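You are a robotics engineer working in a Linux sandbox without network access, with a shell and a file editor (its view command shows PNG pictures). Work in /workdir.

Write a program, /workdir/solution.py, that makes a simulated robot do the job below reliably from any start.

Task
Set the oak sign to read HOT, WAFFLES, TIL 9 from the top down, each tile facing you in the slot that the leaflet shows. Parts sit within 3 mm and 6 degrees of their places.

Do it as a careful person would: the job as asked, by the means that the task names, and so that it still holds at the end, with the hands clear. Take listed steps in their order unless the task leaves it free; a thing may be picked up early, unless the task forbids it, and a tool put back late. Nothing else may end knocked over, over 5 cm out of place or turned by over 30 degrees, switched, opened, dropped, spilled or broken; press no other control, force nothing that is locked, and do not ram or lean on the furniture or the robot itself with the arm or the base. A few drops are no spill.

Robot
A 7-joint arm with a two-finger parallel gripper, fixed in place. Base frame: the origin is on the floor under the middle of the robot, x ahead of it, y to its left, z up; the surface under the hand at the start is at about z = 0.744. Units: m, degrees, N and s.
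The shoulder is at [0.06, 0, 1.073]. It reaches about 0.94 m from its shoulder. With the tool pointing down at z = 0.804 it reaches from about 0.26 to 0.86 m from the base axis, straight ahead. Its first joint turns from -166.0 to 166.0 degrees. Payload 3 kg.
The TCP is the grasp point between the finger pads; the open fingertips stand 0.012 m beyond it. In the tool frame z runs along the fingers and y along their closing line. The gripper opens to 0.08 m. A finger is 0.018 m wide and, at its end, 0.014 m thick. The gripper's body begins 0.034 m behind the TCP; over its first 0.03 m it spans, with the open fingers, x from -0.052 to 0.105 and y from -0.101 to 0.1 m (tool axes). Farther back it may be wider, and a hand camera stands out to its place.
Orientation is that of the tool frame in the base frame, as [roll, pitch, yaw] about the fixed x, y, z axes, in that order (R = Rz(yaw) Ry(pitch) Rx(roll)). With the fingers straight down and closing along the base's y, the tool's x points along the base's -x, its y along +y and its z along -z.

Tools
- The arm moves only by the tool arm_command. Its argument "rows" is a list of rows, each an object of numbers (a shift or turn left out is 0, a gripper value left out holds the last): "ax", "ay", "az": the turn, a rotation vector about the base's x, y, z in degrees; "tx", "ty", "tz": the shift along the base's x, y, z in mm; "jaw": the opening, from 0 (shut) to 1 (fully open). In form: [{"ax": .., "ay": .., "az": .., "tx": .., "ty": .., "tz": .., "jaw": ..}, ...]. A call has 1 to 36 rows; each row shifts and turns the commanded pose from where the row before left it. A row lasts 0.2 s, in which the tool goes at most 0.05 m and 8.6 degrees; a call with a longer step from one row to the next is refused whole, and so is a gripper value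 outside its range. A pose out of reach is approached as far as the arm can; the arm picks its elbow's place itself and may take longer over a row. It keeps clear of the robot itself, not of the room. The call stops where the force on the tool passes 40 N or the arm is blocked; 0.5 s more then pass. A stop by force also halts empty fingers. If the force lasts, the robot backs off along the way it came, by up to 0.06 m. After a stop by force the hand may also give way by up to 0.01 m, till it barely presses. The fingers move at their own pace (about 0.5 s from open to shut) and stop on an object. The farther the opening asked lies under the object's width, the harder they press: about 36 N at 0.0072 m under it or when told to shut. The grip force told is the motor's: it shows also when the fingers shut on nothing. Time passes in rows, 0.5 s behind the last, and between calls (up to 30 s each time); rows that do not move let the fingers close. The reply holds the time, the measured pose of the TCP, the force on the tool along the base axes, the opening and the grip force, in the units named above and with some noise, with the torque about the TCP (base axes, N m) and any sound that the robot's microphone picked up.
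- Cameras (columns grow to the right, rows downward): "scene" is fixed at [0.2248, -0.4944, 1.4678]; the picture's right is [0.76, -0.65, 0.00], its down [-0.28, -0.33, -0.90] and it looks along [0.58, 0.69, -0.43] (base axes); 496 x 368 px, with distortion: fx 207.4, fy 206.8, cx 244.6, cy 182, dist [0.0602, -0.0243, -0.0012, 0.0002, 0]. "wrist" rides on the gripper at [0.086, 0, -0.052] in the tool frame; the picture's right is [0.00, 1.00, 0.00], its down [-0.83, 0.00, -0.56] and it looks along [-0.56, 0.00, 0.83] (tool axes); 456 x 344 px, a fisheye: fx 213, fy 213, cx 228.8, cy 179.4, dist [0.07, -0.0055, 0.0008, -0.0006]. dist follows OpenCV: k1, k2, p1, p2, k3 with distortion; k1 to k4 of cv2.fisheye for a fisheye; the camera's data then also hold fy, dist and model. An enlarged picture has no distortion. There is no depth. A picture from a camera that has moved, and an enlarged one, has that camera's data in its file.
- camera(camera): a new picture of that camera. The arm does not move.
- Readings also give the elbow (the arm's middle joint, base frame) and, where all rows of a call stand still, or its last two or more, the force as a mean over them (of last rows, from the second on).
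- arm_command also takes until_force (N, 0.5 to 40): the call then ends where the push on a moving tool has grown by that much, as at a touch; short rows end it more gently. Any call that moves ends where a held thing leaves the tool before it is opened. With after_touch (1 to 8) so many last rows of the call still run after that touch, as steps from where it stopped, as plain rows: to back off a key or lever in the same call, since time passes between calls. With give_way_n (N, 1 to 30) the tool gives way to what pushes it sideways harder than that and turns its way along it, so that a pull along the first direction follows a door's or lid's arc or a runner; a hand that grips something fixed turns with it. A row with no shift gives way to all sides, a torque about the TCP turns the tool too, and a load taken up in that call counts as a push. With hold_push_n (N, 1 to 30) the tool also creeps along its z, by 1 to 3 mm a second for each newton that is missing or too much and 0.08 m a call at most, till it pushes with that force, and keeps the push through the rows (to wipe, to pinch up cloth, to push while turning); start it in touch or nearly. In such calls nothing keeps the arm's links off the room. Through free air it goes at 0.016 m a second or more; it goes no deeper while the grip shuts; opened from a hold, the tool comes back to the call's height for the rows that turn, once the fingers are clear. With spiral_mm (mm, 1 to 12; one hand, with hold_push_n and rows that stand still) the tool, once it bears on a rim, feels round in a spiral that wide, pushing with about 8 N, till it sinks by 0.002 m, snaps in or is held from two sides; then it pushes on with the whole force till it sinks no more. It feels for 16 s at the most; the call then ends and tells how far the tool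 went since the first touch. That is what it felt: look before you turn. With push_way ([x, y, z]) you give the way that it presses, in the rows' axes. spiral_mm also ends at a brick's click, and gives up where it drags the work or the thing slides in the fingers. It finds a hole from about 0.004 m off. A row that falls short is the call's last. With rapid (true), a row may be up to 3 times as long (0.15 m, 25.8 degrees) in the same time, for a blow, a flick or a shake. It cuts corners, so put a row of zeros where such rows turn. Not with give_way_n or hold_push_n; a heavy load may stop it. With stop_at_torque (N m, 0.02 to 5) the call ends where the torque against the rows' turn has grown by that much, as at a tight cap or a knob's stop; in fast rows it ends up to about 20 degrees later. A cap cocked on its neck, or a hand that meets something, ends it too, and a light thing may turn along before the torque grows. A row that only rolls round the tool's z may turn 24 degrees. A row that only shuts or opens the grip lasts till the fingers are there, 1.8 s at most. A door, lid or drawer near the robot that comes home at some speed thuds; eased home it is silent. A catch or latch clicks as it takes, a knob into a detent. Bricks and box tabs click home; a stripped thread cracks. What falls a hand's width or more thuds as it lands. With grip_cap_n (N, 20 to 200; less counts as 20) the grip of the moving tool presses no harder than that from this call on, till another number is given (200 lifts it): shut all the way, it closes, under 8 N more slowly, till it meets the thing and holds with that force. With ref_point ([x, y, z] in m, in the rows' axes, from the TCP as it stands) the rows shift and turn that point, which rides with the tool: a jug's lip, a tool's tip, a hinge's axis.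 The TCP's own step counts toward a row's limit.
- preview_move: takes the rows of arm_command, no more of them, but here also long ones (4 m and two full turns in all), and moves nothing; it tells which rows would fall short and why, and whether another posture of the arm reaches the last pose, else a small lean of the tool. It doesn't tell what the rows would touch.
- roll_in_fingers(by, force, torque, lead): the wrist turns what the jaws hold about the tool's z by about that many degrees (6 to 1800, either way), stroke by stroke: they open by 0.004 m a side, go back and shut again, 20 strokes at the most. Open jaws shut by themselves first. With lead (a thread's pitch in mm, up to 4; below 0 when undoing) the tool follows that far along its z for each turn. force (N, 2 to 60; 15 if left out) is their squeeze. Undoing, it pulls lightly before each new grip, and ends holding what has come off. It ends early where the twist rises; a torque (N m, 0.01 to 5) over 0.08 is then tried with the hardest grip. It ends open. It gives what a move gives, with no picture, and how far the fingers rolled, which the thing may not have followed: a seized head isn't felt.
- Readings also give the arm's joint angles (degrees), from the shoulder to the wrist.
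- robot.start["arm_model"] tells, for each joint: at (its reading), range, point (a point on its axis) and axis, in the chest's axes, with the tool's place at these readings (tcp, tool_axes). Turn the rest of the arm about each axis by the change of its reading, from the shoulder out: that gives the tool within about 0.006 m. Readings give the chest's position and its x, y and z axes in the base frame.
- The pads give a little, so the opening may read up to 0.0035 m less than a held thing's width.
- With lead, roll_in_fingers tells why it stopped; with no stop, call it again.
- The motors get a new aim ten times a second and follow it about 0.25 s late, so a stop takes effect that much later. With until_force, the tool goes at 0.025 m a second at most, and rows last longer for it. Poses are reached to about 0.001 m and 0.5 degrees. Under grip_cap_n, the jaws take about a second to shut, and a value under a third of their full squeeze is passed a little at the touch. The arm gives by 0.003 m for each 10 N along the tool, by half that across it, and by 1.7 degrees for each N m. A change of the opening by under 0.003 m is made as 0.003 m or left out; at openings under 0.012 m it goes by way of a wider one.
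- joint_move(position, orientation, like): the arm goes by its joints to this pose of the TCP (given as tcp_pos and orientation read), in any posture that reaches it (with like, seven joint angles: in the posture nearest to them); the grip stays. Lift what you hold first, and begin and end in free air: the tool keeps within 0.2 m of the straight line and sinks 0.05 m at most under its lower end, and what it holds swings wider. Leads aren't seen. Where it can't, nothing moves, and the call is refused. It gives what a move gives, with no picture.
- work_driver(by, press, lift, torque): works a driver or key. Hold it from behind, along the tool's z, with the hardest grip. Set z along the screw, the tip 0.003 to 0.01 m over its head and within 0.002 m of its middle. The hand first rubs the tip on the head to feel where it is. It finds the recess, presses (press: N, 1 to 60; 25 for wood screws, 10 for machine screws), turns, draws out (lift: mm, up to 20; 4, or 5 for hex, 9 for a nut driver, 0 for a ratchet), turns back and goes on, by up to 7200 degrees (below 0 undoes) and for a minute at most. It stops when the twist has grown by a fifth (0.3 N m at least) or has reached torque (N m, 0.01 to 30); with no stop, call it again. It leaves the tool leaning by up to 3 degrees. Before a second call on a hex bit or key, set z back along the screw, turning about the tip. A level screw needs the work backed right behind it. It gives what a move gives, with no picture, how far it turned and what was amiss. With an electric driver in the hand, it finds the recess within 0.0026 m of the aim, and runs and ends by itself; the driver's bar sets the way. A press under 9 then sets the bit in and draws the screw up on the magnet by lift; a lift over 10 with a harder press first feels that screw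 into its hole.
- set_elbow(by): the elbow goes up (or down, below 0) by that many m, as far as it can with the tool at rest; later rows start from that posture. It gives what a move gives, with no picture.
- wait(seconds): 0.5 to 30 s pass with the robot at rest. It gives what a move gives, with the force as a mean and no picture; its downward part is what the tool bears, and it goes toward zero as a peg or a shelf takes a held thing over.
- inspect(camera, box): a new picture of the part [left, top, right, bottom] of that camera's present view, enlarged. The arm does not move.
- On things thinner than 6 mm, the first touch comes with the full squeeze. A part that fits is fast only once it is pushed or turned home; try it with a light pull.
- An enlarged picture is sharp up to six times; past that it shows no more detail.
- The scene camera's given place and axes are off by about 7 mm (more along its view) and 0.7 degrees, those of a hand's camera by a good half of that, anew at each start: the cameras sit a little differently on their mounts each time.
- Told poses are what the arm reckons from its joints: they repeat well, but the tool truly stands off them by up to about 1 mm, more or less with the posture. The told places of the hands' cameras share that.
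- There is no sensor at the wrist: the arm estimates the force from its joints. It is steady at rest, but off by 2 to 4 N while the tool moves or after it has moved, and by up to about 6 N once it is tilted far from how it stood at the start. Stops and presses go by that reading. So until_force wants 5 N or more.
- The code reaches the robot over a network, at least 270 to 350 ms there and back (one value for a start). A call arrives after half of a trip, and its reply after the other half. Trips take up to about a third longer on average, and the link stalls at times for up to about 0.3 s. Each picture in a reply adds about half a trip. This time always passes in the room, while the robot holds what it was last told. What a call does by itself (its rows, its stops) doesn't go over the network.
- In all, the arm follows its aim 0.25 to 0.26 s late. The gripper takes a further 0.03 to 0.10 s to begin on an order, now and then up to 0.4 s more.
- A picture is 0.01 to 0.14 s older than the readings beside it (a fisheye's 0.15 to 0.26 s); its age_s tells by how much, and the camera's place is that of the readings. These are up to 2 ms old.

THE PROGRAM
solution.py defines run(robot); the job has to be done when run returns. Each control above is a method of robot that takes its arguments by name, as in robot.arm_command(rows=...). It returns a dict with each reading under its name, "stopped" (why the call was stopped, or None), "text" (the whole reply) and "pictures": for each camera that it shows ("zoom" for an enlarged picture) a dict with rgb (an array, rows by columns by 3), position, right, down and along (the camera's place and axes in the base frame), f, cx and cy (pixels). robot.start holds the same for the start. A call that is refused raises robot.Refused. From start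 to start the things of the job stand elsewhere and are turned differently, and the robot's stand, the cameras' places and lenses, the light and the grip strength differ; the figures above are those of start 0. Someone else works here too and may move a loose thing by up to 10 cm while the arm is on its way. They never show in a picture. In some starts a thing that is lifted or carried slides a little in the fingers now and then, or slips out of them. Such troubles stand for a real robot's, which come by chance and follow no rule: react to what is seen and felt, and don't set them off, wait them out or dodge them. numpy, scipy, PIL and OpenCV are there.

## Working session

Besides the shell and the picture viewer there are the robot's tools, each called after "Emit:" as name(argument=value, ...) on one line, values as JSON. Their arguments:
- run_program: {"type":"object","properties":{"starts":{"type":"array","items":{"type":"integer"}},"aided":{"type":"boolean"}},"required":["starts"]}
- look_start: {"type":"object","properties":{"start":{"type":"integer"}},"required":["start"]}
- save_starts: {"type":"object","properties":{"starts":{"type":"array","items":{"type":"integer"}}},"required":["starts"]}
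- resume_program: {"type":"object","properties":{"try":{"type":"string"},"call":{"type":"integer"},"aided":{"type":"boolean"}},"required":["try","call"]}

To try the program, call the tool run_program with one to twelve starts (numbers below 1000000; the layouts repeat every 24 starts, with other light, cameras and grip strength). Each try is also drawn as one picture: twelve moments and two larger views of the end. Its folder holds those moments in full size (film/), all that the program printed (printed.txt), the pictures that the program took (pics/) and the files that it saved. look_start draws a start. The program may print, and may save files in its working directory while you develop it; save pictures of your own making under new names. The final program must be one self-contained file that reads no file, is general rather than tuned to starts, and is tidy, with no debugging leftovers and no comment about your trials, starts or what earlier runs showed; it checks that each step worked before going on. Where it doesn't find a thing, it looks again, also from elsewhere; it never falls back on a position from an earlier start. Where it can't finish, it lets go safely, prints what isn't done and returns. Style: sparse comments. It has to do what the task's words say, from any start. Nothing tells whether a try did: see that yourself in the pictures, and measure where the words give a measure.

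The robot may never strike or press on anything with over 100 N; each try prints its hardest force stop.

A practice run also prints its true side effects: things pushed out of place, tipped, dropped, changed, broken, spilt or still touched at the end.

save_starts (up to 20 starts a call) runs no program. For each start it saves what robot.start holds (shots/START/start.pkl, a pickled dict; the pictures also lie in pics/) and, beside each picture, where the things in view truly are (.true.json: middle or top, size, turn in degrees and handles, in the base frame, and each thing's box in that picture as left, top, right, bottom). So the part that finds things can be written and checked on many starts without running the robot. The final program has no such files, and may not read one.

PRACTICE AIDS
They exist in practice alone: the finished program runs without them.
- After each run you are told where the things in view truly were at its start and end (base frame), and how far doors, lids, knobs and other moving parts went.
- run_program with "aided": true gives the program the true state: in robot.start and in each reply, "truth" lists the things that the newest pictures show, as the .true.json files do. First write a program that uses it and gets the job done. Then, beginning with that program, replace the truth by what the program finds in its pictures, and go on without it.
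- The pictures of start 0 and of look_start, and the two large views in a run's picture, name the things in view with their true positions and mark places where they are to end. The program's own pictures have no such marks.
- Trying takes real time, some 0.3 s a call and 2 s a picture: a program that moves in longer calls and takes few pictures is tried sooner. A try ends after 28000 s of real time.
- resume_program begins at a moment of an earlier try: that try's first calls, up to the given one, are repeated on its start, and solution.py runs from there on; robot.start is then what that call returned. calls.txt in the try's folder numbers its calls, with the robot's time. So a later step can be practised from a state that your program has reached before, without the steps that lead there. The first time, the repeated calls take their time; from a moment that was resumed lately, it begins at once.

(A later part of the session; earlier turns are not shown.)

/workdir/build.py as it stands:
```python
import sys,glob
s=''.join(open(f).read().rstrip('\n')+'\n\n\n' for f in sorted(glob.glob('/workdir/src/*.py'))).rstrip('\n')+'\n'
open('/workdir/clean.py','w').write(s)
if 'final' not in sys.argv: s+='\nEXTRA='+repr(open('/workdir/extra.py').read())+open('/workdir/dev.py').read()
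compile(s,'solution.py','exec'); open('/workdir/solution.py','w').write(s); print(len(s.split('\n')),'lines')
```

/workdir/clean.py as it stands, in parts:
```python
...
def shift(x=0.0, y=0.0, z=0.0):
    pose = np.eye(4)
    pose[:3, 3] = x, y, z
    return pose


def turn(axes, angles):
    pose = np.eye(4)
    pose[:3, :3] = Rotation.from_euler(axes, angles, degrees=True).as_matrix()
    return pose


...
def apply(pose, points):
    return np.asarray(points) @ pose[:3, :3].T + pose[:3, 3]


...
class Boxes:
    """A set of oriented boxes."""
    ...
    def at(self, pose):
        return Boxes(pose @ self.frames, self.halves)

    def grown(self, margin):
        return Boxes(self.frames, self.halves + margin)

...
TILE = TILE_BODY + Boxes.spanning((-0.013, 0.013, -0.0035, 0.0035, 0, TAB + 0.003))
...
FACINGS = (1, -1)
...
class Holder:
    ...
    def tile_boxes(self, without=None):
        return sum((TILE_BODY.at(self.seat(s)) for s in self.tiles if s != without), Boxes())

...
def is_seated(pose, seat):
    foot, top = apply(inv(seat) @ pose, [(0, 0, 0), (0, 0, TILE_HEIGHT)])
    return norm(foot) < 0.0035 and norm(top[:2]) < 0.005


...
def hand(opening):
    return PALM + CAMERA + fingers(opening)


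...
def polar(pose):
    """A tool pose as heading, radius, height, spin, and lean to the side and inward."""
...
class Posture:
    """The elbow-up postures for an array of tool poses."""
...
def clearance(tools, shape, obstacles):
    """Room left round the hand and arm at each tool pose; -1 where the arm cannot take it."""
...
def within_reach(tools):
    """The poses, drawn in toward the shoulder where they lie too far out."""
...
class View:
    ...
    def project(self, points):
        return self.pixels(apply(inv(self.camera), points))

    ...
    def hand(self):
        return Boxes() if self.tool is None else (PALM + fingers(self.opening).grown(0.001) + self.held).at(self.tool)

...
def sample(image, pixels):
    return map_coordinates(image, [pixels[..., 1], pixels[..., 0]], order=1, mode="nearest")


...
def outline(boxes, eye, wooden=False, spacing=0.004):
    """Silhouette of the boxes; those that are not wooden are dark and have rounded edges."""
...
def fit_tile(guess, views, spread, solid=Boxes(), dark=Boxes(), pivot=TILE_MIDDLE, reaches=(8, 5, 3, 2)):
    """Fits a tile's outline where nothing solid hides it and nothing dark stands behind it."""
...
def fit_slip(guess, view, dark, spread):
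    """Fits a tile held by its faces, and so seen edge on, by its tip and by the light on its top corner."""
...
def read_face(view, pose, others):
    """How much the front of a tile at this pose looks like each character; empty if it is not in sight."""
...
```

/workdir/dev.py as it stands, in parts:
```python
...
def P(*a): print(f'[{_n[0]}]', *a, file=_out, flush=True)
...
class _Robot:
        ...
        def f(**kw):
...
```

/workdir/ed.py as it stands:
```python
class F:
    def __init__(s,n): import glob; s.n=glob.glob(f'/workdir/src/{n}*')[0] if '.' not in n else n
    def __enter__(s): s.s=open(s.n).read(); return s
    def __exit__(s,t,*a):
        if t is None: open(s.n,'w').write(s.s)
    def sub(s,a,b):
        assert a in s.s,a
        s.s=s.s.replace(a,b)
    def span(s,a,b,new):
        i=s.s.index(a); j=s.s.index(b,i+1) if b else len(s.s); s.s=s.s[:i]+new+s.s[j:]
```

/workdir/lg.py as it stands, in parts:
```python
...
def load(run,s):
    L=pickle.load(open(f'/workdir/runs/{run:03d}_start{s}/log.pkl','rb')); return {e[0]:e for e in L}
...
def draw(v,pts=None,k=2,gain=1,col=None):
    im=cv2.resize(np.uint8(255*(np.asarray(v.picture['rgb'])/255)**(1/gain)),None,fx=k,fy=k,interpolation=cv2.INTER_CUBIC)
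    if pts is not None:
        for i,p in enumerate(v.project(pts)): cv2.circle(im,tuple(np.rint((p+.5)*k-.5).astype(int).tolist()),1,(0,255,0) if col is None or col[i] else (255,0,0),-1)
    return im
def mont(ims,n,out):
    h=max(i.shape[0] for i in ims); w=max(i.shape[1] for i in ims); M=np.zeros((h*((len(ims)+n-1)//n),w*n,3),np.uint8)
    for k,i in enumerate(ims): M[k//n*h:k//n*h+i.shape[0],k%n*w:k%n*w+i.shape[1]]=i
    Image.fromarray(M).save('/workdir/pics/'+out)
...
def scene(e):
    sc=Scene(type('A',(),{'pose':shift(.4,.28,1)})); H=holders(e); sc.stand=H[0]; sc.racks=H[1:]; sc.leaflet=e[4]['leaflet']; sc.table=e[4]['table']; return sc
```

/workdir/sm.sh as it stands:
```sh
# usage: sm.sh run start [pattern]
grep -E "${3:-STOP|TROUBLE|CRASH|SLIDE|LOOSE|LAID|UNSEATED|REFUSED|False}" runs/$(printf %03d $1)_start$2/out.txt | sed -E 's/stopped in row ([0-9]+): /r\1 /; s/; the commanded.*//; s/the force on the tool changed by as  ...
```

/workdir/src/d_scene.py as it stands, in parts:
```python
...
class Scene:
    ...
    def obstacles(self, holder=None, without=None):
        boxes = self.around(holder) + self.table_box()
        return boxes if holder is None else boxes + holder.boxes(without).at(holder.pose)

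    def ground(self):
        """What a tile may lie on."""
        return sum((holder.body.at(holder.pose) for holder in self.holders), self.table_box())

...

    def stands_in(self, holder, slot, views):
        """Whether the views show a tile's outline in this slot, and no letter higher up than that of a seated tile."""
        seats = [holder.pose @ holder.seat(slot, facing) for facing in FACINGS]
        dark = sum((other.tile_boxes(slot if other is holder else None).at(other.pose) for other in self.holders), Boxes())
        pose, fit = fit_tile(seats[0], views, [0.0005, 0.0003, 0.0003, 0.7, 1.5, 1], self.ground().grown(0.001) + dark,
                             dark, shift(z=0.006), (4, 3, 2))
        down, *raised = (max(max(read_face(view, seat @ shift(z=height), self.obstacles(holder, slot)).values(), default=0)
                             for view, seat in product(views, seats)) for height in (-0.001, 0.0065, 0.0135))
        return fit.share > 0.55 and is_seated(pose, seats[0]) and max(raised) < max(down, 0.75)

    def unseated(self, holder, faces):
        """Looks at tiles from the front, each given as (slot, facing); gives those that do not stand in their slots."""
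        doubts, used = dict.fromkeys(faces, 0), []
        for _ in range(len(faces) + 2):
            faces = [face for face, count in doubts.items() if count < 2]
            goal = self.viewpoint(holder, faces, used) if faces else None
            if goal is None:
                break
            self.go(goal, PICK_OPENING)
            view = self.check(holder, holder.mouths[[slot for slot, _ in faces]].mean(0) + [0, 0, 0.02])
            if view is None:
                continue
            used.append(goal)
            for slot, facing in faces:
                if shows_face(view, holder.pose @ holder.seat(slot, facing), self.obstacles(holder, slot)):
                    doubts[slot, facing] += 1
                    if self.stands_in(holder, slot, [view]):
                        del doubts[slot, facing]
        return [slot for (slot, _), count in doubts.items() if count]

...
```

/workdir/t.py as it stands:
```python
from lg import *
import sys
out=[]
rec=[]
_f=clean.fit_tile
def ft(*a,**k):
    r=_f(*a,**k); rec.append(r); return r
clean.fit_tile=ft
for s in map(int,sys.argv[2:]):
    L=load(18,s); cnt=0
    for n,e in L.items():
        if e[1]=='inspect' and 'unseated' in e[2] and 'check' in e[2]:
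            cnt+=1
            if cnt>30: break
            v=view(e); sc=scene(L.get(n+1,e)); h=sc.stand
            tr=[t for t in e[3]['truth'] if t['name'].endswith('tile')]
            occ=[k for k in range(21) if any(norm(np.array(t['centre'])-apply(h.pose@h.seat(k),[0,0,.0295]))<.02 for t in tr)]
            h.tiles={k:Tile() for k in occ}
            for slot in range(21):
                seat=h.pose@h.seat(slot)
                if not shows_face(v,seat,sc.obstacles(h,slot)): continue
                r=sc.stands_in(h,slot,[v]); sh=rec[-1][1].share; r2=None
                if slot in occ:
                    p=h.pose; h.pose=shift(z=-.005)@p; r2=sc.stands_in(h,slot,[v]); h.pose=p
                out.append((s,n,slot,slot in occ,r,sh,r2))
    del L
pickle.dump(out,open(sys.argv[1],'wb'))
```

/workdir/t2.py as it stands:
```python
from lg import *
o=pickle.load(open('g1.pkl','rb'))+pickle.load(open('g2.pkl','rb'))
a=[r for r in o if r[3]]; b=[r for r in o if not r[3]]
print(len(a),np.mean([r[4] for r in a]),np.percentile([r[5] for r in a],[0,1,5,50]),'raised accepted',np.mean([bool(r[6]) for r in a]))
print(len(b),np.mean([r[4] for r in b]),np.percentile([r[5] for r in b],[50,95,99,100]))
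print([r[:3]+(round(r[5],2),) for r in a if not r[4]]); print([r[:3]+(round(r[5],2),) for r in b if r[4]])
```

```bash
cd /workdir && python - <<'E'
from ed import F
with F('d') as f:
    f.span('    def stands_in(', '    def unseated(', '''    def stands_in(self, holder, slot, views):
        """Whether a tile stands all the way down in this slot: by the height of its letter, else by its outline."""
        seats = [holder.pose @ holder.seat(slot, facing) for facing in FACINGS]
        matches = [max(max(read_face(view, seat @ shift(z=height), self.obstacles(holder, slot)).values(), default=0)
                       for view, seat in product(views, seats)) for height in (-0.001, 0.0065, 0.0135)]
        if max(matches) > 0.75:
            return np.argmax(matches) == 0
        dark = sum((other.tile_boxes(slot if other is holder else None).at(other.pose) for other in self.holders), Boxes())
        pose, fit = fit_tile(seats[0], views, [0.0005, 0.0003, 0.0003, 0.7, 1.5, 1], self.ground().grown(0.001) + dark,
                             dark, shift(z=0.006), (4, 3, 2))
        return fit.share > 0.55 and is_seated(pose, seats[0])

''')
E
python build.py; sed -i 's/sh=rec\[-1\]\[1\].share/sh=rec[-1][1].share if rec else -1/; s/r=sc.stands_in(h,slot,\[v\]);/rec.clear(); r=sc.stands_in(h,slot,[v]);/' t.py; (OMP_NUM_THREADS=1 python t.py g1.pkl 0 2 3 4 12 16 & OMP_NUM_THREADS=1 python t.py g2.pkl 18 23 30 46 1 13; wait); python t2.py; sh sm.sh 18 16 '^\[(15[1-9]|1[67].)\]' 200
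```

```text
1917 lines
1757 0.9994308480364257 [-1. -1. -1. -1.] raised accepted 0.03699487763232783
1561 0.0006406149903907751 [0.04 0.27 0.39 0.56]
[(4, 324, 15, np.float64(0.52))]
[(46, 406, 16, np.float64(0.56))]
[151] fit rack 0.91 n=179 d=0.1 (270.3,721.2,743.9,104.7)
[152] mv move<take<pick 2 t=336.2 err [ 0.4 -0.4 0.1] [-0.1 -0.1 0.3] F [0.3, -0.5, 0.9] w 0.022 J [ 72 53 10 76 -6 45 -23] 
[153] mv move<take<pick 7 t=338.5 err [ 0.5 0.4 -0. ] [-0.1 -0.1 0.3] F [0.4, -0.9, 2.0] w 0.022 J [ 73 56 10 74 -7 42 -23] 
[154] mv grip<take<pick 1 t=339.8 err [ 0.3 0.2 -0.1] [-0.1 -0.1 -0.3] F [0.4, -0.6, 2.0] w 0.007 J [ 73 56 10 74 -7 42 -22] 
[155] mv move<rise<pick 4 t=341.4 err [-0.3 -0.4 -0.2] [-0. -0.1 -0.2] F [-0.6, -0.9, -0.7] w 0.0056 J [ 72 53 10 76 -7 44 -22] 
[155] pick S rack 2 side -1 tilt 8 tip [ 0. -20.] 0.1s
[156] mv move<travel<go 23 t=347.0 err [ 0.1 0.1 -0.2] [-0. -0. 0.2] F [-0.3, -0.9, 0.1] w 0.0056 J [ 48 60 -13 53 9 59 39] 
[157] fit stand 0.91 n=187 d=0.5 (546.7,549.1,743.9,-0.5)
[158] fit_slip [ 0.1 0. -2.7] [-0. -0.1 0. ] 0.25 n=5 0.0s
[159] mv insert<put_away<step 3 t=350.4 err [ 0.2 -0.7 3.3] [ 0.1 -0.1 0.2] F [0.9, -0.2, 5.1] w 0.0056 J [ 48 62 -12 54 9 57 39] 
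[160] mv insert<put_away<step 7 t=351.9 err [ 0.9 0.7 19. ] [-0. -0. 0.2] F [-1.2, -0.2, 1.8] w 0.0056 J [ 48 63 -12 53 9 57 39] STOP r4 touch
[161] mv move<rise<insert 4 t=353.6 err [-0.7 -1.2 -0.1] [-0. -0. -0.] F [-0.5, 0.0, -0.6] w 0.0056 J [ 48 60 -12 54 9 59 39] 
[162] mv move<travel<go 6 t=355.7 err [-0.2 -0.6 -0.3] [-0. -0. -0.3] F [-0.7, 0.9, -0.6] w 0.0056 J [ 48 60 -12 54 9 59 40] 
[163] fit stand 0.91 n=184 d=0.3 (547.0,549.3,743.9,-0.5)
[164] fit_slip [ 1.2 0. -2. ] [ 0. -1.5 -0. ] 0.40 n=8 0.0s
[165] mv insert<put_away<step 3 t=359.1 err [-0.1 -0.9 3.4] [ 0.1 -0. -0.3] F [-0.3, -1.0, 5.3] w 0.0056 J [ 48 62 -12 54 9 57 40] 
[166] mv insert<put_away<step 7 t=360.7 err [ 0.1 -0.4 19.5] [ 0.1 -0.1 -0.3] F [-0.9, -0.1, 2.6] w 0.0056 J [ 48 63 -12 54 8 57 40] STOP r4 touch
[167] mv move<rise<insert 4 t=362.4 err [-0.8 -0.5 -0.7] [-0.1 0.1 -0. ] F [-0.9, 0.3, 0.4] w 0.0056 J [ 48 60 -12 54 8 59 40] 
[168] mv move<travel<go 6 t=364.5 err [-0.8 -0.7 -0.5] [-0. -0. 0.2] F [-0.8, -0.1, -0.6] w 0.0056 J [ 48 60 -12 54 8 59 39] 
[169] fit stand 0.91 n=187 d=0.3 (546.8,549.0,743.9,-0.5)
[170] fit_slip [-10. 0. -6.3] [-0. 12.2 0. ] 0.75 n=15 0.0s
[171] mv insert<put_away<step 2 t=367.9 err [-0.7 -0.1 6.2] [0.6 2. 0.4] F [-3.4, 0.2, 0.3] w 0.0056 J [ 54 58 -17 64 3 46 45] STOP r2 touch
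[172] mv move<rise<insert 4 t=369.5 err [ 0.1 -0.8 -1.2] [0. 1. 0.] F [-1.4, 1.3, -0.9] w 0.0056 J [ 53 56 -17 63 3 49 44] 
[173] mv move<travel<go 6 t=371.6 err [ 0.8 -0.3 -0.5] [-0.1 0.8 -0. ] F [-0.5, 0.0, 0.1] w 0.0056 J [ 55 56 -18 65 1 48 46] 
[174] fit stand 0.99 n=185 d=0.1 (546.7,549.0,744.0,-0.5)
[175] fit_slip [ 0.9 0. -3.5] [ 0. -1.1 -0. ] 0.55 n=11 0.0s
[176] mv insert<put_away<step 3 t=374.9 err [1. 0.1 5. ] [ 0. 0.2 -0. ] F [-2.9, -1.1, 8.3] w 0.0056 J [ 54 58 -18 65 2 46 46] 
[177] mv insert<put_away<step 7 t=376.5 err [ 0.3 0.7 20.3] [ 0.4 -0.2 0. ] F [-2.4, 0.1, 1.9] w 0.0056 J [ 54 57 -18 66 2 45 46] STOP r4 touch
[178] mv move<rise<insert 4 t=378.2 err [ 0. -1.4 -0.3] [-0.6 0.5 0. ] F [-0.7, 0.4, 0.1] w 0.0056 J [ 54 55 -18 65 1 48 45] 
[179] mv move<travel<go 6 t=380.3 err [-0.5 -0.7 0.3] [-0.2 0.3 0. ] F [-1.0, 0.1, 0.1] w 0.0056 J [ 54 55 -18 64 1 48 45] 
```

```bash
cd /workdir && cat > t3.py <<'E'
from lg import *
L=load(18,16); ims=[]
for n in (141,158,164,170,175,181):
    e=L[n]; v=view(e); pose=v.tool@e[4]['held']
    eye=apply(inv(pose),v.eye); rim=outline(TILE,eye,spacing=.002)
    ims.append(draw(v,apply(pose,rim[:,:3]),1,1.5))
    for t in e[3]['truth']:
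        if t['name']=='letter s tile': print(n,t,apply(pose,[0,0,.0295]), apply(inv(v.tool),t['centre'])*1000)
mont(ims,3,'o1.png')
E
python t3.py
```

```text
Traceback (most recent call last):
  File "/workdir/t3.py", line 4, in <module>
    e=L[n]; v=view(e); pose=v.tool@e[4]['held']
              ~~~~^^^
  File "/workdir/lg.py", line 9, in view
    c,p=list(r['pictures'].items())[0]; p=dict(p,rgb=cv2.imdecode(p['rgb'],-1)); v=View(p)
        ~~~~~~~~~~~~~~~~~~~~~~~~~~~^^^
IndexError: list index out of range
```

View /workdir/pics/o1.png

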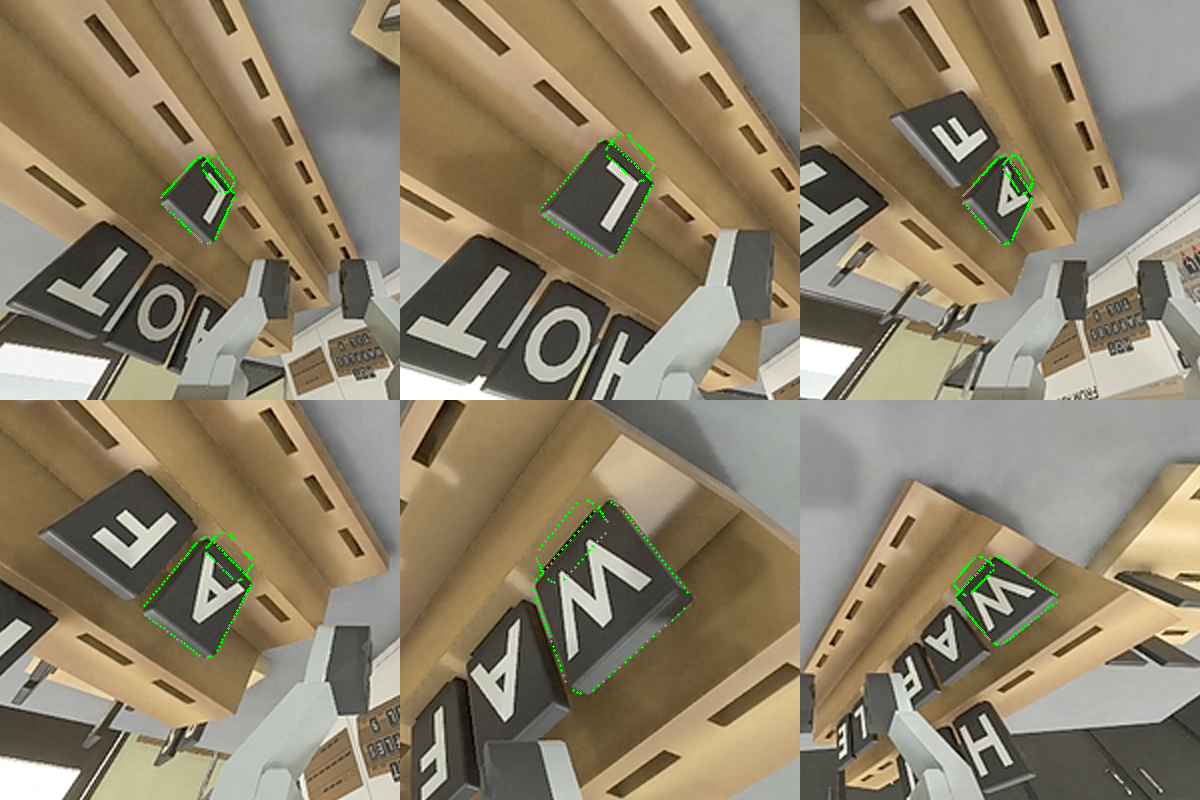

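```bash
cd /workdir && sed -i 's/for n in (141,158,164,170,175,181):/for n in [n for n,e in L.items() if "check_grip" in e[2] and e[1]=="inspect"][4:10]:/' t3.py; python t3.py
```

```text
143 {'name': 'letter s tile', 'centre': [0.189, 0.757, 0.779], 'size': [0.038, 0.007, 0.059], 'yaw': 105.0, 'tilt': 0, 'foot_top_z': [0.75, 0.809]} [0.59 0.53 0.88] [-406.36 -207.05  149.73]
158 {'name': 'letter s tile', 'centre': [0.678, 0.535, 0.854], 'size': [0.038, 0.007, 0.059], 'yaw': 0.0, 'tilt': 3, 'foot_top_z': [0.825, 0.884]} [0.68 0.53 0.87] [ 5.26 -0.21 41.38]
164 {'name': 'letter s tile', 'centre': [0.678, 0.534, 0.854], 'size': [0.038, 0.007, 0.059], 'yaw': -1.0, 'tilt': 2, 'foot_top_z': [0.824, 0.884]} [0.68 0.53 0.87] [ 4.44 -0.92 40.88]
170 {'name': 'letter s tile', 'centre': [0.678, 0.534, 0.854], 'size': [0.038, 0.007, 0.059], 'yaw': 0.0, 'tilt': 3, 'foot_top_z': [0.824, 0.884]} [0.68 0.53 0.87] [ 4.06 -1.03 40.53]
175 {'name': 'letter s tile', 'centre': [0.685, 0.534, 0.862], 'size': [0.038, 0.007, 0.059], 'yaw': -1.0, 'tilt': 11, 'foot_top_z': [0.829, 0.895]} [0.68 0.54 0.87] [ 4.55 -1.18 41.16]
181 {'name': 'letter s tile', 'centre': [0.683, 0.533, 0.867], 'size': [0.038, 0.007, 0.059], 'yaw': 0.0, 'tilt': 11, 'foot_top_z': [0.834, 0.899]} [0.68 0.54 0.87] [ 4.37 -2.04 40.03]
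```

View /workdir/pics/o1.png

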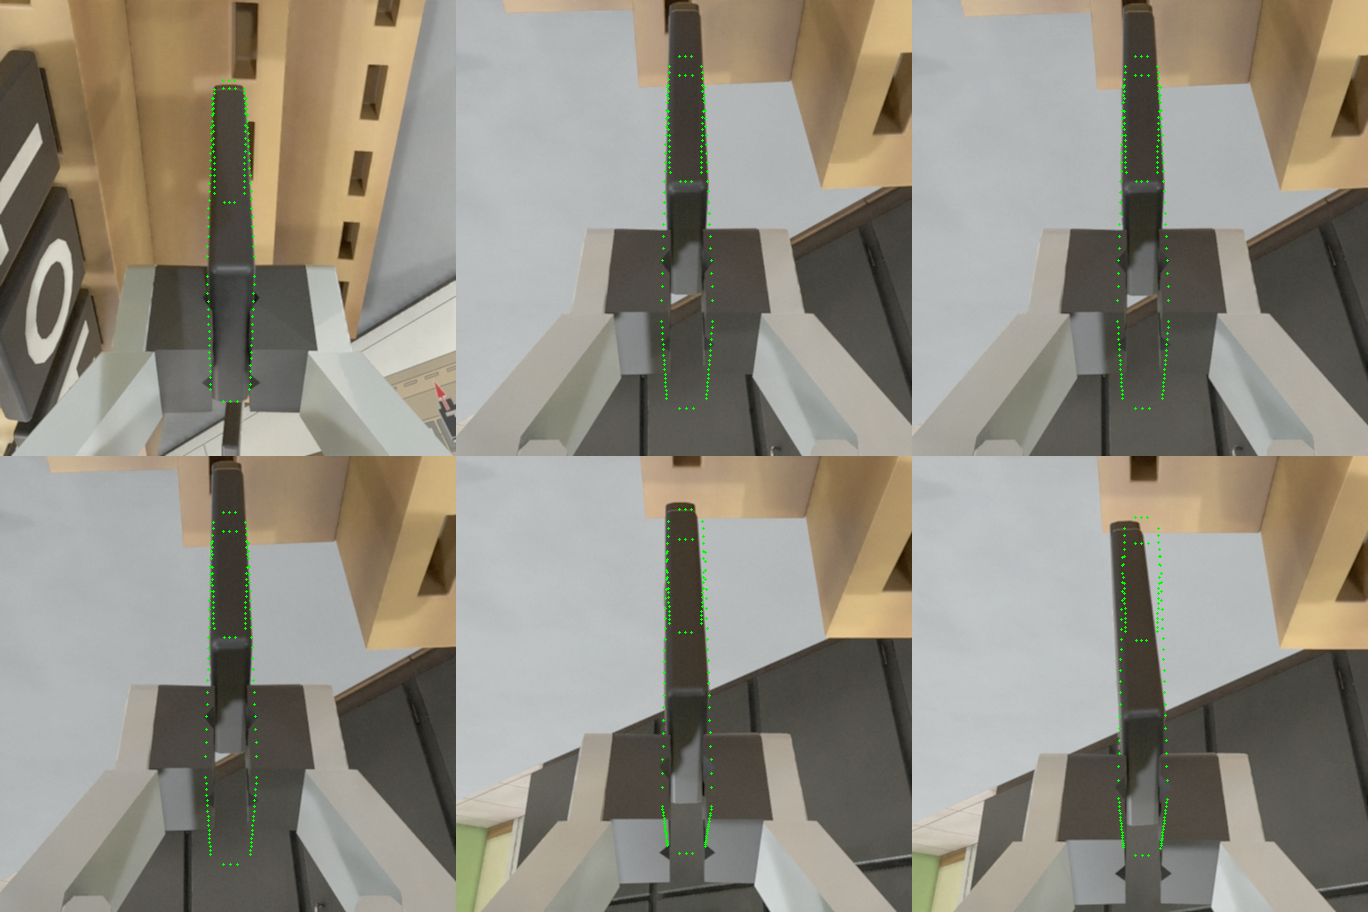

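```bash
cd /workdir && cat > mkgrip.py <<'E'
from lg import *
import sys,os
out=pickle.load(open('grips.pkl','rb')) if os.path.exists('grips.pkl') else []
have={(r[0],r[1]) for r in out}
for run in map(int,sys.argv[1:]):
  for d in sorted(glob.glob(f'runs/{run:03d}_start*')):
    s=int(d.split('start')[1])
    if (run,s) in have: continue
    try: L=load(run,s)
    except Exception as x: print(d,x); continue
    for n,e in L.items():
        if e[1]=='inspect' and 'check_grip' in e[2] and e[3].get('truth'):
            out.append((run,s,e))
    del L
pickle.dump(out,open('grips.pkl','wb')); print(len(out))
E
python mkgrip.py 16 17 18; cat > t3.py <<'E'
from lg import *
G=pickle.load(open('grips.pkl','rb'))
for run,s,e in G:
    v=view(e); g=v.tool@e[4]['held']; mid=apply(g,[0,0,.0295])
    t=min((t for t in e[3]['truth'] if t['name'].endswith('tile')),key=lambda t:norm(t['centre']-mid))
    d=(apply(inv(g),t['centre'])-[0,0,.0295])*1000
    if e[4]['opening']<.02:
        v.held=Boxes(); p,f=fit_slip(g,v,scene(e).dark(),[.0005,.003,1]); r=(apply(inv(p),t['centre'])-[0,0,.0295])*1000
        if norm(d)>2.2 or norm(r)>2.2 or f.share<.7: print(run,s,e[0],'true',d,'tilt',t['tilt'],'resid',r,f'{f.share:.2f} {f.count}',e[4]['opening'])
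    else: print('   wide',run,s,e[0],d,t['tilt'])
E
python t3.py
```

```text
367
16 0 231 true [ 0.52  0.51 -2.79] tilt 6 resid [0.31 0.51 0.27] 1.00 20 0.0061
16 0 272 true [-0.27  0.05 -2.08] tilt 6 resid [ 2.41  0.05 -5.23] 0.80 16 0.0061
16 0 278 true [ 2.7   0.24 -5.  ] tilt 9 resid [ 1.9   0.24 -3.48] 0.70 14 0.0061
16 0 284 true [ 2.17  0.38 -3.99] tilt 6 resid [ 2.63  0.38 -4.82] 0.75 15 0.0061
16 0 290 true [ 2.45  0.12 -4.51] tilt 9 resid [ 0.6   0.12 -0.25] 1.00 20 0.0061
16 0 304 true [-0.63  0.61  0.14] tilt 6 resid [ 1.7   0.61 -4.71] 0.75 15 0.0061
16 0 310 true [ 1.94  0.18 -4.61] tilt 10 resid [ 1.4   0.18 -6.25] 0.55 11 0.0061
16 0 316 true [ 1.95  0.53 -4.85] tilt 10 resid [ 0.43  0.53 -4.59] 0.55 11 0.0061
16 0 322 true [ 0.78 -0.05 -4.3 ] tilt 9 resid [ 0.98 -0.05 -1.83] 0.50 10 0.0061
16 12 363 true [-0.03 -0.49  0.75] tilt 0 resid [-0.04 -0.49  0.24] 0.63 19 0.007
16 12 378 true [ 0.86 -0.24  1.03] tilt 0 resid [ 0.85 -0.24  0.63] 0.53 16 0.007
16 16 154 true [ 0.07  0.02 -5.36] tilt 6 resid [ 2.47  0.02 -5.87] 0.50 10 0.0057
16 16 160 true [ 0.96 -0.35 -5.73] tilt 6 resid [ 3.44 -0.35 -6.29] 0.60 12 0.0057
16 16 165 true [ 2.9  -0.04 -5.48] tilt 7 resid [ 0.66 -0.04 -0.33] 1.00 20 0.0057
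16 16 177 true [ 0.12 -0.51 -1.08] tilt 3 resid [-0.54 -0.51 -1.32] 0.65 13 0.0057
16 18 201 true [ 0.54 -0.26 -0.34] tilt 0 resid [ 0.54 -0.26 -0.66] 0.65 13 0.007
16 18 288 true [-0.17 -0.01 -0.44] tilt 7 resid [-0.99 -0.01 -2.51] 0.85 17 0.0063
16 2 119 true [ 1.01 -0.49  0.89] tilt 0 resid [ 0.75 -0.49  1.  ] 0.67 20 0.0069
16 23 78 true [0.06 1.03 1.62] tilt 0 resid [0.09 1.03 0.22] 0.67 20 0.007
16 23 146 true [-1.    0.4   4.01] tilt 0 resid [-3.25  0.4   2.14] 0.90 18 0.007
16 23 151 true [-2.58  0.    7.44] tilt 4 resid [-4.56  0.    4.3 ] 1.00 20 0.007
16 23 154 true [-4.13 -0.39  4.8 ] tilt 11 resid [-0.35 -0.39 -0.01] 1.00 20 0.007
16 23 169 true [-0.31  0.34  0.8 ] tilt 0 resid [-0.83  0.34  0.68] 0.57 17 0.007
16 23 233 true [-0.52  0.84  5.52] tilt 6 resid [-3.31  0.84  2.8 ] 1.00 20 0.0062
16 23 238 true [-3.39  0.73  4.17] tilt 11 resid [-6.09  0.73  4.61] 1.00 20 0.0065
16 23 243 true [-5.5   0.62  5.53] tilt 16 resid [-7.48  0.62  7.31] 1.00 20 0.0062
16 23 248 true [-7.29 -0.33  7.75] tilt 20 resid [-9.63 -0.33  9.09] 0.85 17 0.0062
16 23 251 true [-9.18  0.49 10.13] tilt 24 resid [-10.38   0.49  11.46] 1.00 20 0.0062
16 23 293 true [-1.71  0.7   7.99] tilt 0 resid [-1.34  0.7  -0.36] 0.95 19 0.007
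16 23 298 true [-1.36  0.41  7.84] tilt 0 resid [-0.68  0.41 -0.19] 0.85 17 0.007
16 23 305 true [0.52 1.   7.74] tilt 2 resid [ 0.29  1.   15.83] 0.40 8 0.007
16 23 312 true [0.66 0.59 8.36] tilt 3 resid [0.85 0.59 3.65] 0.45 9 0.0065
16 23 320 true [4.52 1.07 9.89] tilt 10 resid [4.69 1.07 5.18] 0.50 10 0.007
16 23 325 true [ 4.2   0.61 10.57] tilt 10 resid [4.37 0.61 5.83] 0.50 10 0.007
16 23 329 true [ 3.4  -0.41 10.07] tilt 16 resid [ 3.4  -0.41 10.  ] 0.67 20 0.007
16 23 334 true [2.95 0.03 9.96] tilt 18 resid [2.94 0.03 9.89] 0.67 20 0.007
16 23 340 true [ 3.82 -0.45 10.22] tilt 18 resid [ 3.82 -0.45 10.28] 0.67 20 0.007
16 23 346 true [ 3.35 -0.01 10.2 ] tilt 18 resid [ 3.35 -0.01 10.22] 0.67 20 0.007
16 23 352 true [ 3.91 -0.24  9.6 ] tilt 18 resid [ 3.91 -0.24  9.64] 0.67 20 0.007
16 23 358 true [ 3.69 -0.19  9.83] tilt 18 resid [ 3.69 -0.19  9.85] 0.67 20 0.007
   wide 16 23 420 [-0.41  0.09  0.99] 0
16 23 553 true [-0.18  0.7   2.47] tilt 2 resid [-0.81  0.7   1.18] 1.00 11 0.0065
16 23 558 true [-0.63  0.32  4.55] tilt 1 resid [2.13 0.32 3.27] 1.00 20 0.0067
16 23 563 true [0.28 0.73 3.74] tilt 4 resid [2.42 0.73 4.71] 0.95 19 0.0065
16 23 570 true [-0.49  0.79  4.56] tilt 2 resid [1.87 0.79 4.64] 1.00 20 0.0065
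16 23 575 true [-0.58  1.08  3.85] tilt 3 resid [-0.56  1.08  1.61] 1.00 10 0.0065
16 23 585 true [-2.19  1.23  0.63] tilt 1 resid [-1.45  1.23  0.69] 0.91 10 0.0065
16 23 590 true [-2.03  1.42  0.79] tilt 1 resid [-1.33  1.42  0.86] 0.92 11 0.0065
16 3 155 true [-0.31 -0.89  1.6 ] tilt 0 resid [-0.26 -0.89  0.29] 0.67 20 0.007
16 3 184 true [-1.22 -0.72  1.27] tilt 0 resid [ 1.11 -0.72  4.16] 0.75 15 0.007
16 3 190 true [ 1.45 -0.36  4.14] tilt 6 resid [-1.11 -0.36  1.68] 1.00 20 0.007
16 30 270 true [1.81 0.07 0.88] tilt 7 resid [1.82 0.07 1.59] 1.00 20 0.0063
16 46 180 true [ 0.74 -0.59  0.74] tilt 0 resid [-1.71 -0.59  3.52] 0.57 17 0.007
16 46 186 true [-2.35 -1.07  3.34] tilt 7 resid [-0.3  -1.07  1.55] 0.67 20 0.007
16 46 219 true [0.02 0.02 1.31] tilt 0 resid [0.11 0.02 0.13] 0.67 20 0.007
16 46 267 true [-0.06  0.07 -2.52] tilt 6 resid [-0.28  0.07  0.37] 0.90 18 0.0061
16 46 300 true [ 1.27 -0.51 -3.16] tilt 6 resid [ 1.28 -0.51  1.45] 1.00 20 0.0061
18 0 120 true [-0.45  0.61 -4.48] tilt 6 resid [-0.71  0.61  0.29] 1.00 20 0.0061
18 0 476 true [-0.67  0.91 -2.31] tilt 6 resid [-0.64  0.91 -0.15] 1.00 20 0.0061
18 0 502 true [ 0.15 -0.13  0.5 ] tilt 6 resid [-0.16 -0.13  0.42] 0.60 12 0.0061
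18 0 519 true [-0.27  0.12  0.95] tilt 6 resid [-0.27  0.12  0.56] 0.55 11 0.0061
18 1 73 true [-0.13  0.02  0.38] tilt 0 resid [-0.1   0.02 -0.55] 0.67 20 0.007
18 12 175 true [-0.89 -0.26  0.58] tilt 0 resid [-0.78 -0.26 -0.56] 0.67 20 0.007
18 12 190 true [ 0.83 -0.47  0.27] tilt 0 resid [ 0.91 -0.47  0.61] 0.67 20 0.007
18 13 106 true [-0.32 -0.84 -2.05] tilt 6 resid [-0.63 -0.84  0.09] 1.00 20 0.0062
18 13 181 true [-1.04 -0.05 -0.31] tilt 0 resid [-1.46 -0.05 -0.54] 0.67 20 0.007
18 13 269 true [-0.19 -0.35 -2.35] tilt 6 resid [-0.42 -0.35 -0.39] 1.00 20 0.0062
18 13 286 true [-1.56 -0.14 -2.01] tilt 6 resid [-1.27 -0.14 -1.42] 1.00 20 0.0062
18 16 158 true [ -1.05  -0.21 -20.47] tilt 3 resid [ -1.09  -0.21 -17.75] 0.25 5 0.0056
18 16 164 true [ -0.31  -0.92 -19.86] tilt 2 resid [ -0.35  -0.92 -17.28] 0.40 8 0.0056
18 16 170 true [  0.02  -1.03 -19.46] tilt 3 resid [  7.47  -1.03 -12.78] 0.65 13 0.0056
18 16 175 true [  6.1   -1.18 -12.13] tilt 11 resid [ 5.45 -1.18 -8.64] 0.55 11 0.0056
18 16 181 true [ 5.33 -2.04 -7.6 ] tilt 11 resid [ 3.2  -2.04 -5.43] 0.20 4 0.0056
18 16 187 true [ 4.66 -2.72 -7.53] tilt 12 resid [ 1.4  -2.72 -6.34] 0.00 0 0.0055
   wide 18 16 238 [-0.24 -0.17 -0.67] 0
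   wide 18 16 244 [-0.99 -4.51  1.27] 3
18 18 62 true [ 0.95 -0.69 -0.94] tilt 3 resid [ 1.03 -0.69 -2.11] 0.95 19 0.007
18 18 224 true [-0.23 -0.84 -0.04] tilt 3 resid [-5.27 -0.84  5.16] 0.60 18 0.007
18 18 227 true [-5.15 -0.56  5.1 ] tilt 13 resid [-0.51 -0.56  1.  ] 0.67 20 0.007
18 18 244 true [-1.04 -0.08 -0.89] tilt 3 resid [-6.63 -0.08  3.69] 0.60 18 0.007
   wide 18 18 267 [ 0.13  0.22 -0.23] 1
18 18 425 true [-0.27 -0.42 -0.15] tilt 6 resid [ 1.59 -0.42 -4.26] 0.70 14 0.0063
18 18 431 true [ 1.26 -1.16 -3.81] tilt 8 resid [-0.51 -1.16 -0.07] 0.90 18 0.0063
18 2 158 true [0.67 0.13 1.17] tilt 0 resid [0.5  0.13 0.82] 0.67 20 0.0069
18 23 80 true [0.04 0.13 1.42] tilt 0 resid [-0.02  0.13 -0.27] 0.67 20 0.007
18 23 163 true [-0.27  1.15  1.07] tilt 0 resid [-0.28  1.15  0.15] 0.63 19 0.007
   wide 18 23 251 [-0.32 -0.32  1.27] 0
   wide 18 23 1027 [ 0.28 -0.12  0.56] 0
18 3 175 true [-0.03 -0.26  0.91] tilt 0 resid [ 0.01 -0.26 -0.25] 0.57 17 0.007
18 3 205 true [-0.13 -0.11  0.74] tilt 0 resid [-0.18 -0.11  0.39] 0.67 20 0.007
18 30 102 true [ -1.08  -0.59 -10.3 ] tilt 0 resid [ -5.67  -0.59 -11.36] 0.75 15 0.0061
18 30 107 true [-5.29 -0.05 -9.59] tilt 8 resid [-4.8  -0.05 -8.93] 0.80 16 0.0061
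18 30 112 true [-4.96 -0.33 -8.62] tilt 10 resid [ -4.22  -0.33 -10.43] 0.80 16 0.0065
18 30 117 true [-4.89  0.33 -9.07] tilt 10 resid [ -4.92   0.33 -10.8 ] 0.85 17 0.0065
18 30 122 true [-4.67  0.57 -8.85] tilt 12 resid [ -4.63   0.57 -10.38] 0.85 17 0.0065
18 30 127 true [-4.47 -0.66 -9.27] tilt 14 resid [ -4.32  -0.66 -10.76] 0.90 18 0.0065
18 30 535 true [-1.18  0.66  0.59] tilt 1 resid [-1.45  0.66 -0.94] 0.63 19 0.007
   wide 18 46 226 [-0.28  0.11  0.03] 1
   wide 18 46 233 [-1.29 -5.13  1.95] 4
18 46 287 true [-0.33 -0.54 -5.29] tilt 6 resid [-0.61 -0.54 -0.76] 1.00 20 0.0058
18 46 305 true [-0.05 -0.85  1.45] tilt 0 resid [-0.36 -0.85  1.37] 0.67 20 0.007
18 46 324 true [-0.66 -0.18  0.98] tilt 0 resid [-0.58 -0.18 -0.34] 0.67 20 0.007
18 46 381 true [-0.07 -0.11 -4.48] tilt 6 resid [-0.04 -0.11 -0.06] 1.00 20 0.0061
18 46 400 true [ 0.39 -0.21 -2.35] tilt 6 resid [ 0.05 -0.21  0.74] 0.95 19 0.0061
```

```bash
cd /workdir && sh sm.sh 18 16 '^\[(229|23.|24[0-3])\]' 200; cat > t4.py <<'E'
from lg import *
L=load(18,16); e=L[247]; T=shift(*e[3]['tcp_pos'])@turn('xyz',e[3]['orientation']); print(polar(T)); sc=scene(e)
for h in np.arange(0,.3,.03):
    p=within_reach(shift(z=h)@T); P=Posture(p); print(h,P.possible,P.stretch,P.roll,p[0,2,2],clearance(p,hand(.037)+TILE.at(e[4]['held']),sc.obstacles()))
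for n in (238,240,244,246):
    print(n,[t for t in L[n][3]['truth'] if t['name'] in('letter s tile','oak sign stand')])
print(apply(sc.stand.pose@sc.stand.seat(6),[0,0,.0295]))
E
python t4.py
```

```text
[229] find_tile LOOSE [490.2 237.3 747.4] normal [-0. -0. 10.] up [ 3.4 -9.4 -0. ] 0.91 1.1s
[229] loose_grasp LOOSE at [ 0. 13. 35.] closing [10. 0. -0.] polar [ 28.2 0.5 0.8 -278.1 38.6 -5.5] open 50 0.8s
[230] mv move<travel<go 36 t=508.3 err [ 6.7 10.9 2.9] [ 2.4 -18.2 24. ] F [1.8, -0.5, 0.2] w 0.05 J [ 32 22 -10 132 62 45 10] 
[231] mv move<travel<go 7 t=510.6 err [ 0.3 0.5 -0.4] [ 0.1 -0.1 -0.1] F [1.0, -1.5, 0.7] w 0.05 J [ 31 22 -11 132 65 49 35] 
[232] mv move<take<retrieve 1 t=511.7 err [ 0.9 -0.2 -0.8] [ 0.1 -0.1 -0. ] F [1.1, -2.0, 2.8] w 0.05 J [ 30 27 -10 131 68 48 31] 
[233] mv move<take<retrieve 6 t=513.8 err [ 0. 0.5 -0. ] [ 0.1 -0.1 -0.1] F [1.4, -0.7, 1.3] w 0.05 J [ 29 31 -9 129 71 47 28] 
[234] mv grip<take<retrieve 1 t=515.1 err [-0.2 0.4 -0. ] [ 0. -0.1 -0.1] F [1.5, -0.7, 1.4] w 0.037 J [ 29 31 -9 129 71 47 28] 
[235] mv move<rise<retrieve 4 t=516.8 err [ 0.2 -0.3 0.2] [-0.1 -0.1 -0.1] F [2.0, -2.6, 1.1] w 0.037 J [ 30 25 -10 132 67 48 33] 
[236] mv move<travel<go 27 t=523.6 err [0.5 0.1 0.2] [-0.1 0.1 -0.3] F [1.4, -3.0, 0.4] w 0.037 J [ 36 54 4 67 61 40 -95] 
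[237] fit stand 0.91 n=100 d=0.4 (546.6,549.0,743.9,-0.7)
[238] check_grip [ 1.2 9.9 -0.1] [ 9.7 -1. -2. ] 0.78 n=102
[239] mv insert<put_away<step 3 t=527.0 err [ 0.6 -0.7 0.3] [-0. -0.2 -0.1] F [0.3, -2.0, 0.1] w 0.037 J [ 33 60 8 64 64 40 -102] 
[240] mv insert<put_away<step 5 t=529.2 err [0.3 0.5 6.8] [ 0.2 -0.2 0.1] F [0.5, -1.1, 1.2] w 0.037 J [ 33 60 9 63 64 40 -103] STOP r5 touch
[241] mv move<rise<insert 4 t=530.9 err [-0.2 -0.3 -0.4] [-0. 0. -0.] F [0.9, -0.1, -0.9] w 0.037 J [ 33 58 8 65 63 40 -101] 
[242] mv move<travel<go 6 t=533.0 err [ 0. -0.5 0.3] [-0.2 0.2 -0.1] F [0.6, -1.8, -1.4] w 0.037 J [ 33 56 8 66 62 41 -99] 
[243] fit stand 0.98 n=86 d=0.5 (546.3,549.4,743.9,-0.7)
[  43.12    0.85    0.91 -130.5    41.96  -37.73]
0.0 [ True] [0.68] [-58.13] -0.5529836534138961 [0.02]
0.03 [ True] [0.68] [-57.29] -0.5529836534138961 [0.03]
0.06 [ True] [0.68] [-54.68] -0.5529836534138961 [0.03]
0.09 [ True] [0.68] [-51.95] -0.5529836534138961 [0.03]
0.12 [ True] [0.68] [-49.14] -0.5529836534138961 [0.03]
0.15 [ True] [0.68] [-46.17] -0.5529836534138961 [0.03]
0.18 [ True] [0.68] [-43.07] -0.5529836534138961 [0.03]
0.21 [ True] [0.69] [-39.84] -0.5529836534138961 [0.03]
0.24 [ True] [0.69] [-36.46] -0.5529836534138961 [0.03]
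0.27 [ True] [0.7] [-32.89] -0.5529836534138961 [0.03]
238 [{'name': 'oak sign stand', 'centre': [0.547, 0.548, 0.796], 'size': [0.336, 0.15, 0.104], 'yaw': 0.0, 'tilt': 0, 'foot_top_z': [0.744, 0.848]}, {'name': 'letter s tile', 'centre': [0.68, 0.586, 0.916], 'size': [0.038, 0.007, 0.059], 'yaw': -1.0, 'tilt': 0, 'foot_top_z': [0.887, 0.946]}]
240 [{'name': 'oak sign stand', 'centre': [0.547, 0.548, 0.796], 'size': [0.336, 0.15, 0.104], 'yaw': 0.0, 'tilt': 0, 'foot_top_z': [0.744, 0.848]}, {'name': 'letter s tile', 'centre': [0.68, 0.593, 0.878], 'size': [0.038, 0.007, 0.059], 'yaw': 1.0, 'tilt': 4, 'foot_top_z': [0.848, 0.908]}]
244 [{'name': 'oak sign stand', 'centre': [0.547, 0.548, 0.796], 'size': [0.336, 0.15, 0.104], 'yaw': 0.0, 'tilt': 0, 'foot_top_z': [0.744, 0.848]}, {'name': 'letter s tile', 'centre': [0.68, 0.592, 0.921], 'size': [0.038, 0.007, 0.059], 'yaw': 1.0, 'tilt': 3, 'foot_top_z': [0.891, 0.951]}]
246 [{'name': 'oak sign stand', 'centre': [0.547, 0.548, 0.796], 'size': [0.336, 0.15, 0.104], 'yaw': 0.0, 'tilt': 0, 'foot_top_z': [0.744, 0.848]}, {'name': 'letter s tile', 'centre': [0.679, 0.593, 0.878], 'size': [0.038, 0.007, 0.059], 'yaw': 2.0, 'tilt': 6, 'foot_top_z': [0.848, 0.908]}]
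[0.68 0.59 0.87]
```

```bash
cd /workdir && cat > t4.py <<'E'
from lg import *
G={(r,s,e[0]):e for r,s,e in pickle.load(open('grips.pkl','rb'))}; ims=[]
for k in [(18,30,102),(18,18,224),(16,16,154),(16,0,272),(18,18,425),(16,46,180),(16,3,184),(18,3,175),(18,0,519),(16,23,169),(18,46,287),(16,23,154)]:
    e=G[k]; v=view(e); g=v.tool@e[4]['held']; side=np.sign(apply(inv(g),v.eye)[0])
    pts=[(side*x,y,z) for x,z in ((.0188,.059),(.0188,.012),(.013,0),(-.0188,.059)) for y in (-.0035,.0035)]
    im=draw(v,apply(g,pts),1,1.6); c=int(v.project(apply(g,[0,0,.04]))[0]); ims.append(im[:,c-100:c+100]); print(k,im.shape)
mont(ims,6,'o1.png')
E
python t4.py
```

```text
(18, 30, 102) (456, 456, 3)
(18, 18, 224) (456, 456, 3)
(16, 16, 154) (456, 456, 3)
(16, 0, 272) (456, 456, 3)
(18, 18, 425) (456, 456, 3)
(16, 46, 180) (456, 456, 3)
(16, 3, 184) (456, 456, 3)
(18, 3, 175) (456, 456, 3)
(18, 0, 519) (456, 456, 3)
(16, 23, 169) (456, 456, 3)
(18, 46, 287) (456, 456, 3)
(16, 23, 154) (456, 456, 3)
```

View /workdir/pics/o1.png

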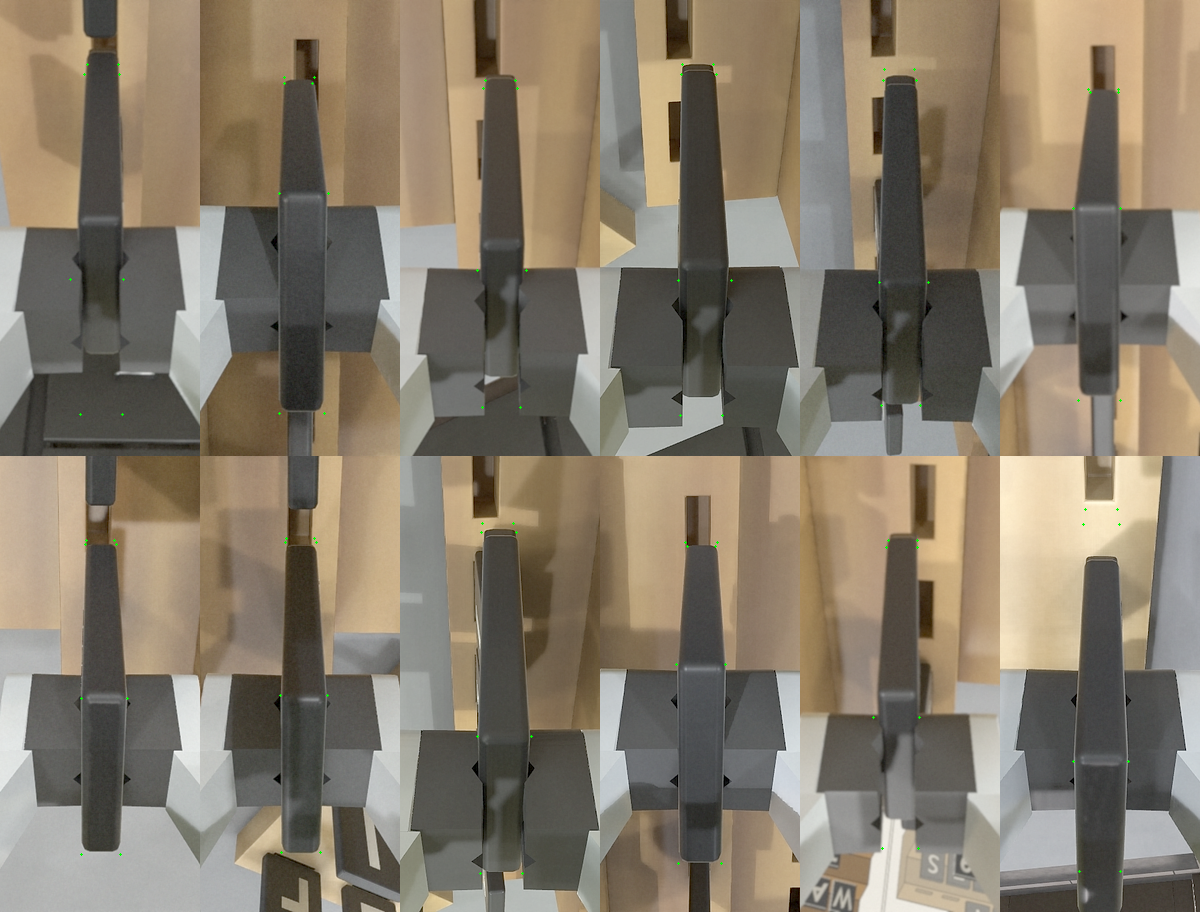

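```bash
cd /workdir && cat > t4.py <<'E'
from lg import *
G=pickle.load(open('grips.pkl','rb')); rows=[]; rows2=[]
from scipy.ndimage import gaussian_filter1d as gf
last=None
for run,s,e in G:
    if e[4]['opening']>.02 or (run,s)==(16,23): continue
    v=view(e); g=v.tool@e[4]['held']; mid=apply(g,[0,0,.0295]); side=np.sign(apply(inv(g),v.eye)[0])
    t=min((t for t in e[3]['truth'] if t['name'].endswith('tile')),key=lambda t:norm(t['centre']-mid))
    d=(apply(inv(g),t['centre'])-[0,0,.0295])*1000
    z=np.arange(-.02,.075,.00025); P=np.stack(np.broadcast_arrays(side*.0188,np.linspace(-.002,.002,15)[:,None],z),-1)
    px=v.project(apply(g,P)); l=np.log(sample(v.light,px).mean(0)+10); r=gf(l,1)-gf(l,5)
    im=np.repeat(np.uint8(np.clip(128+r*1500,0,255))[:,None],3,1); k=int((.059+d[2]/1000+.02)/.00025)
    im=np.repeat(im[None],3,0); im[1,min(k+8,len(z)-1)]=(255,0,0); rows.append(im)
M=np.concatenate(rows); Image.fromarray(cv2.resize(M,None,fx=3,fy=1,interpolation=0)).save('pics/o1.png'); print(M.shape)
E
python t4.py
```

```text
(960, 380, 3)
```

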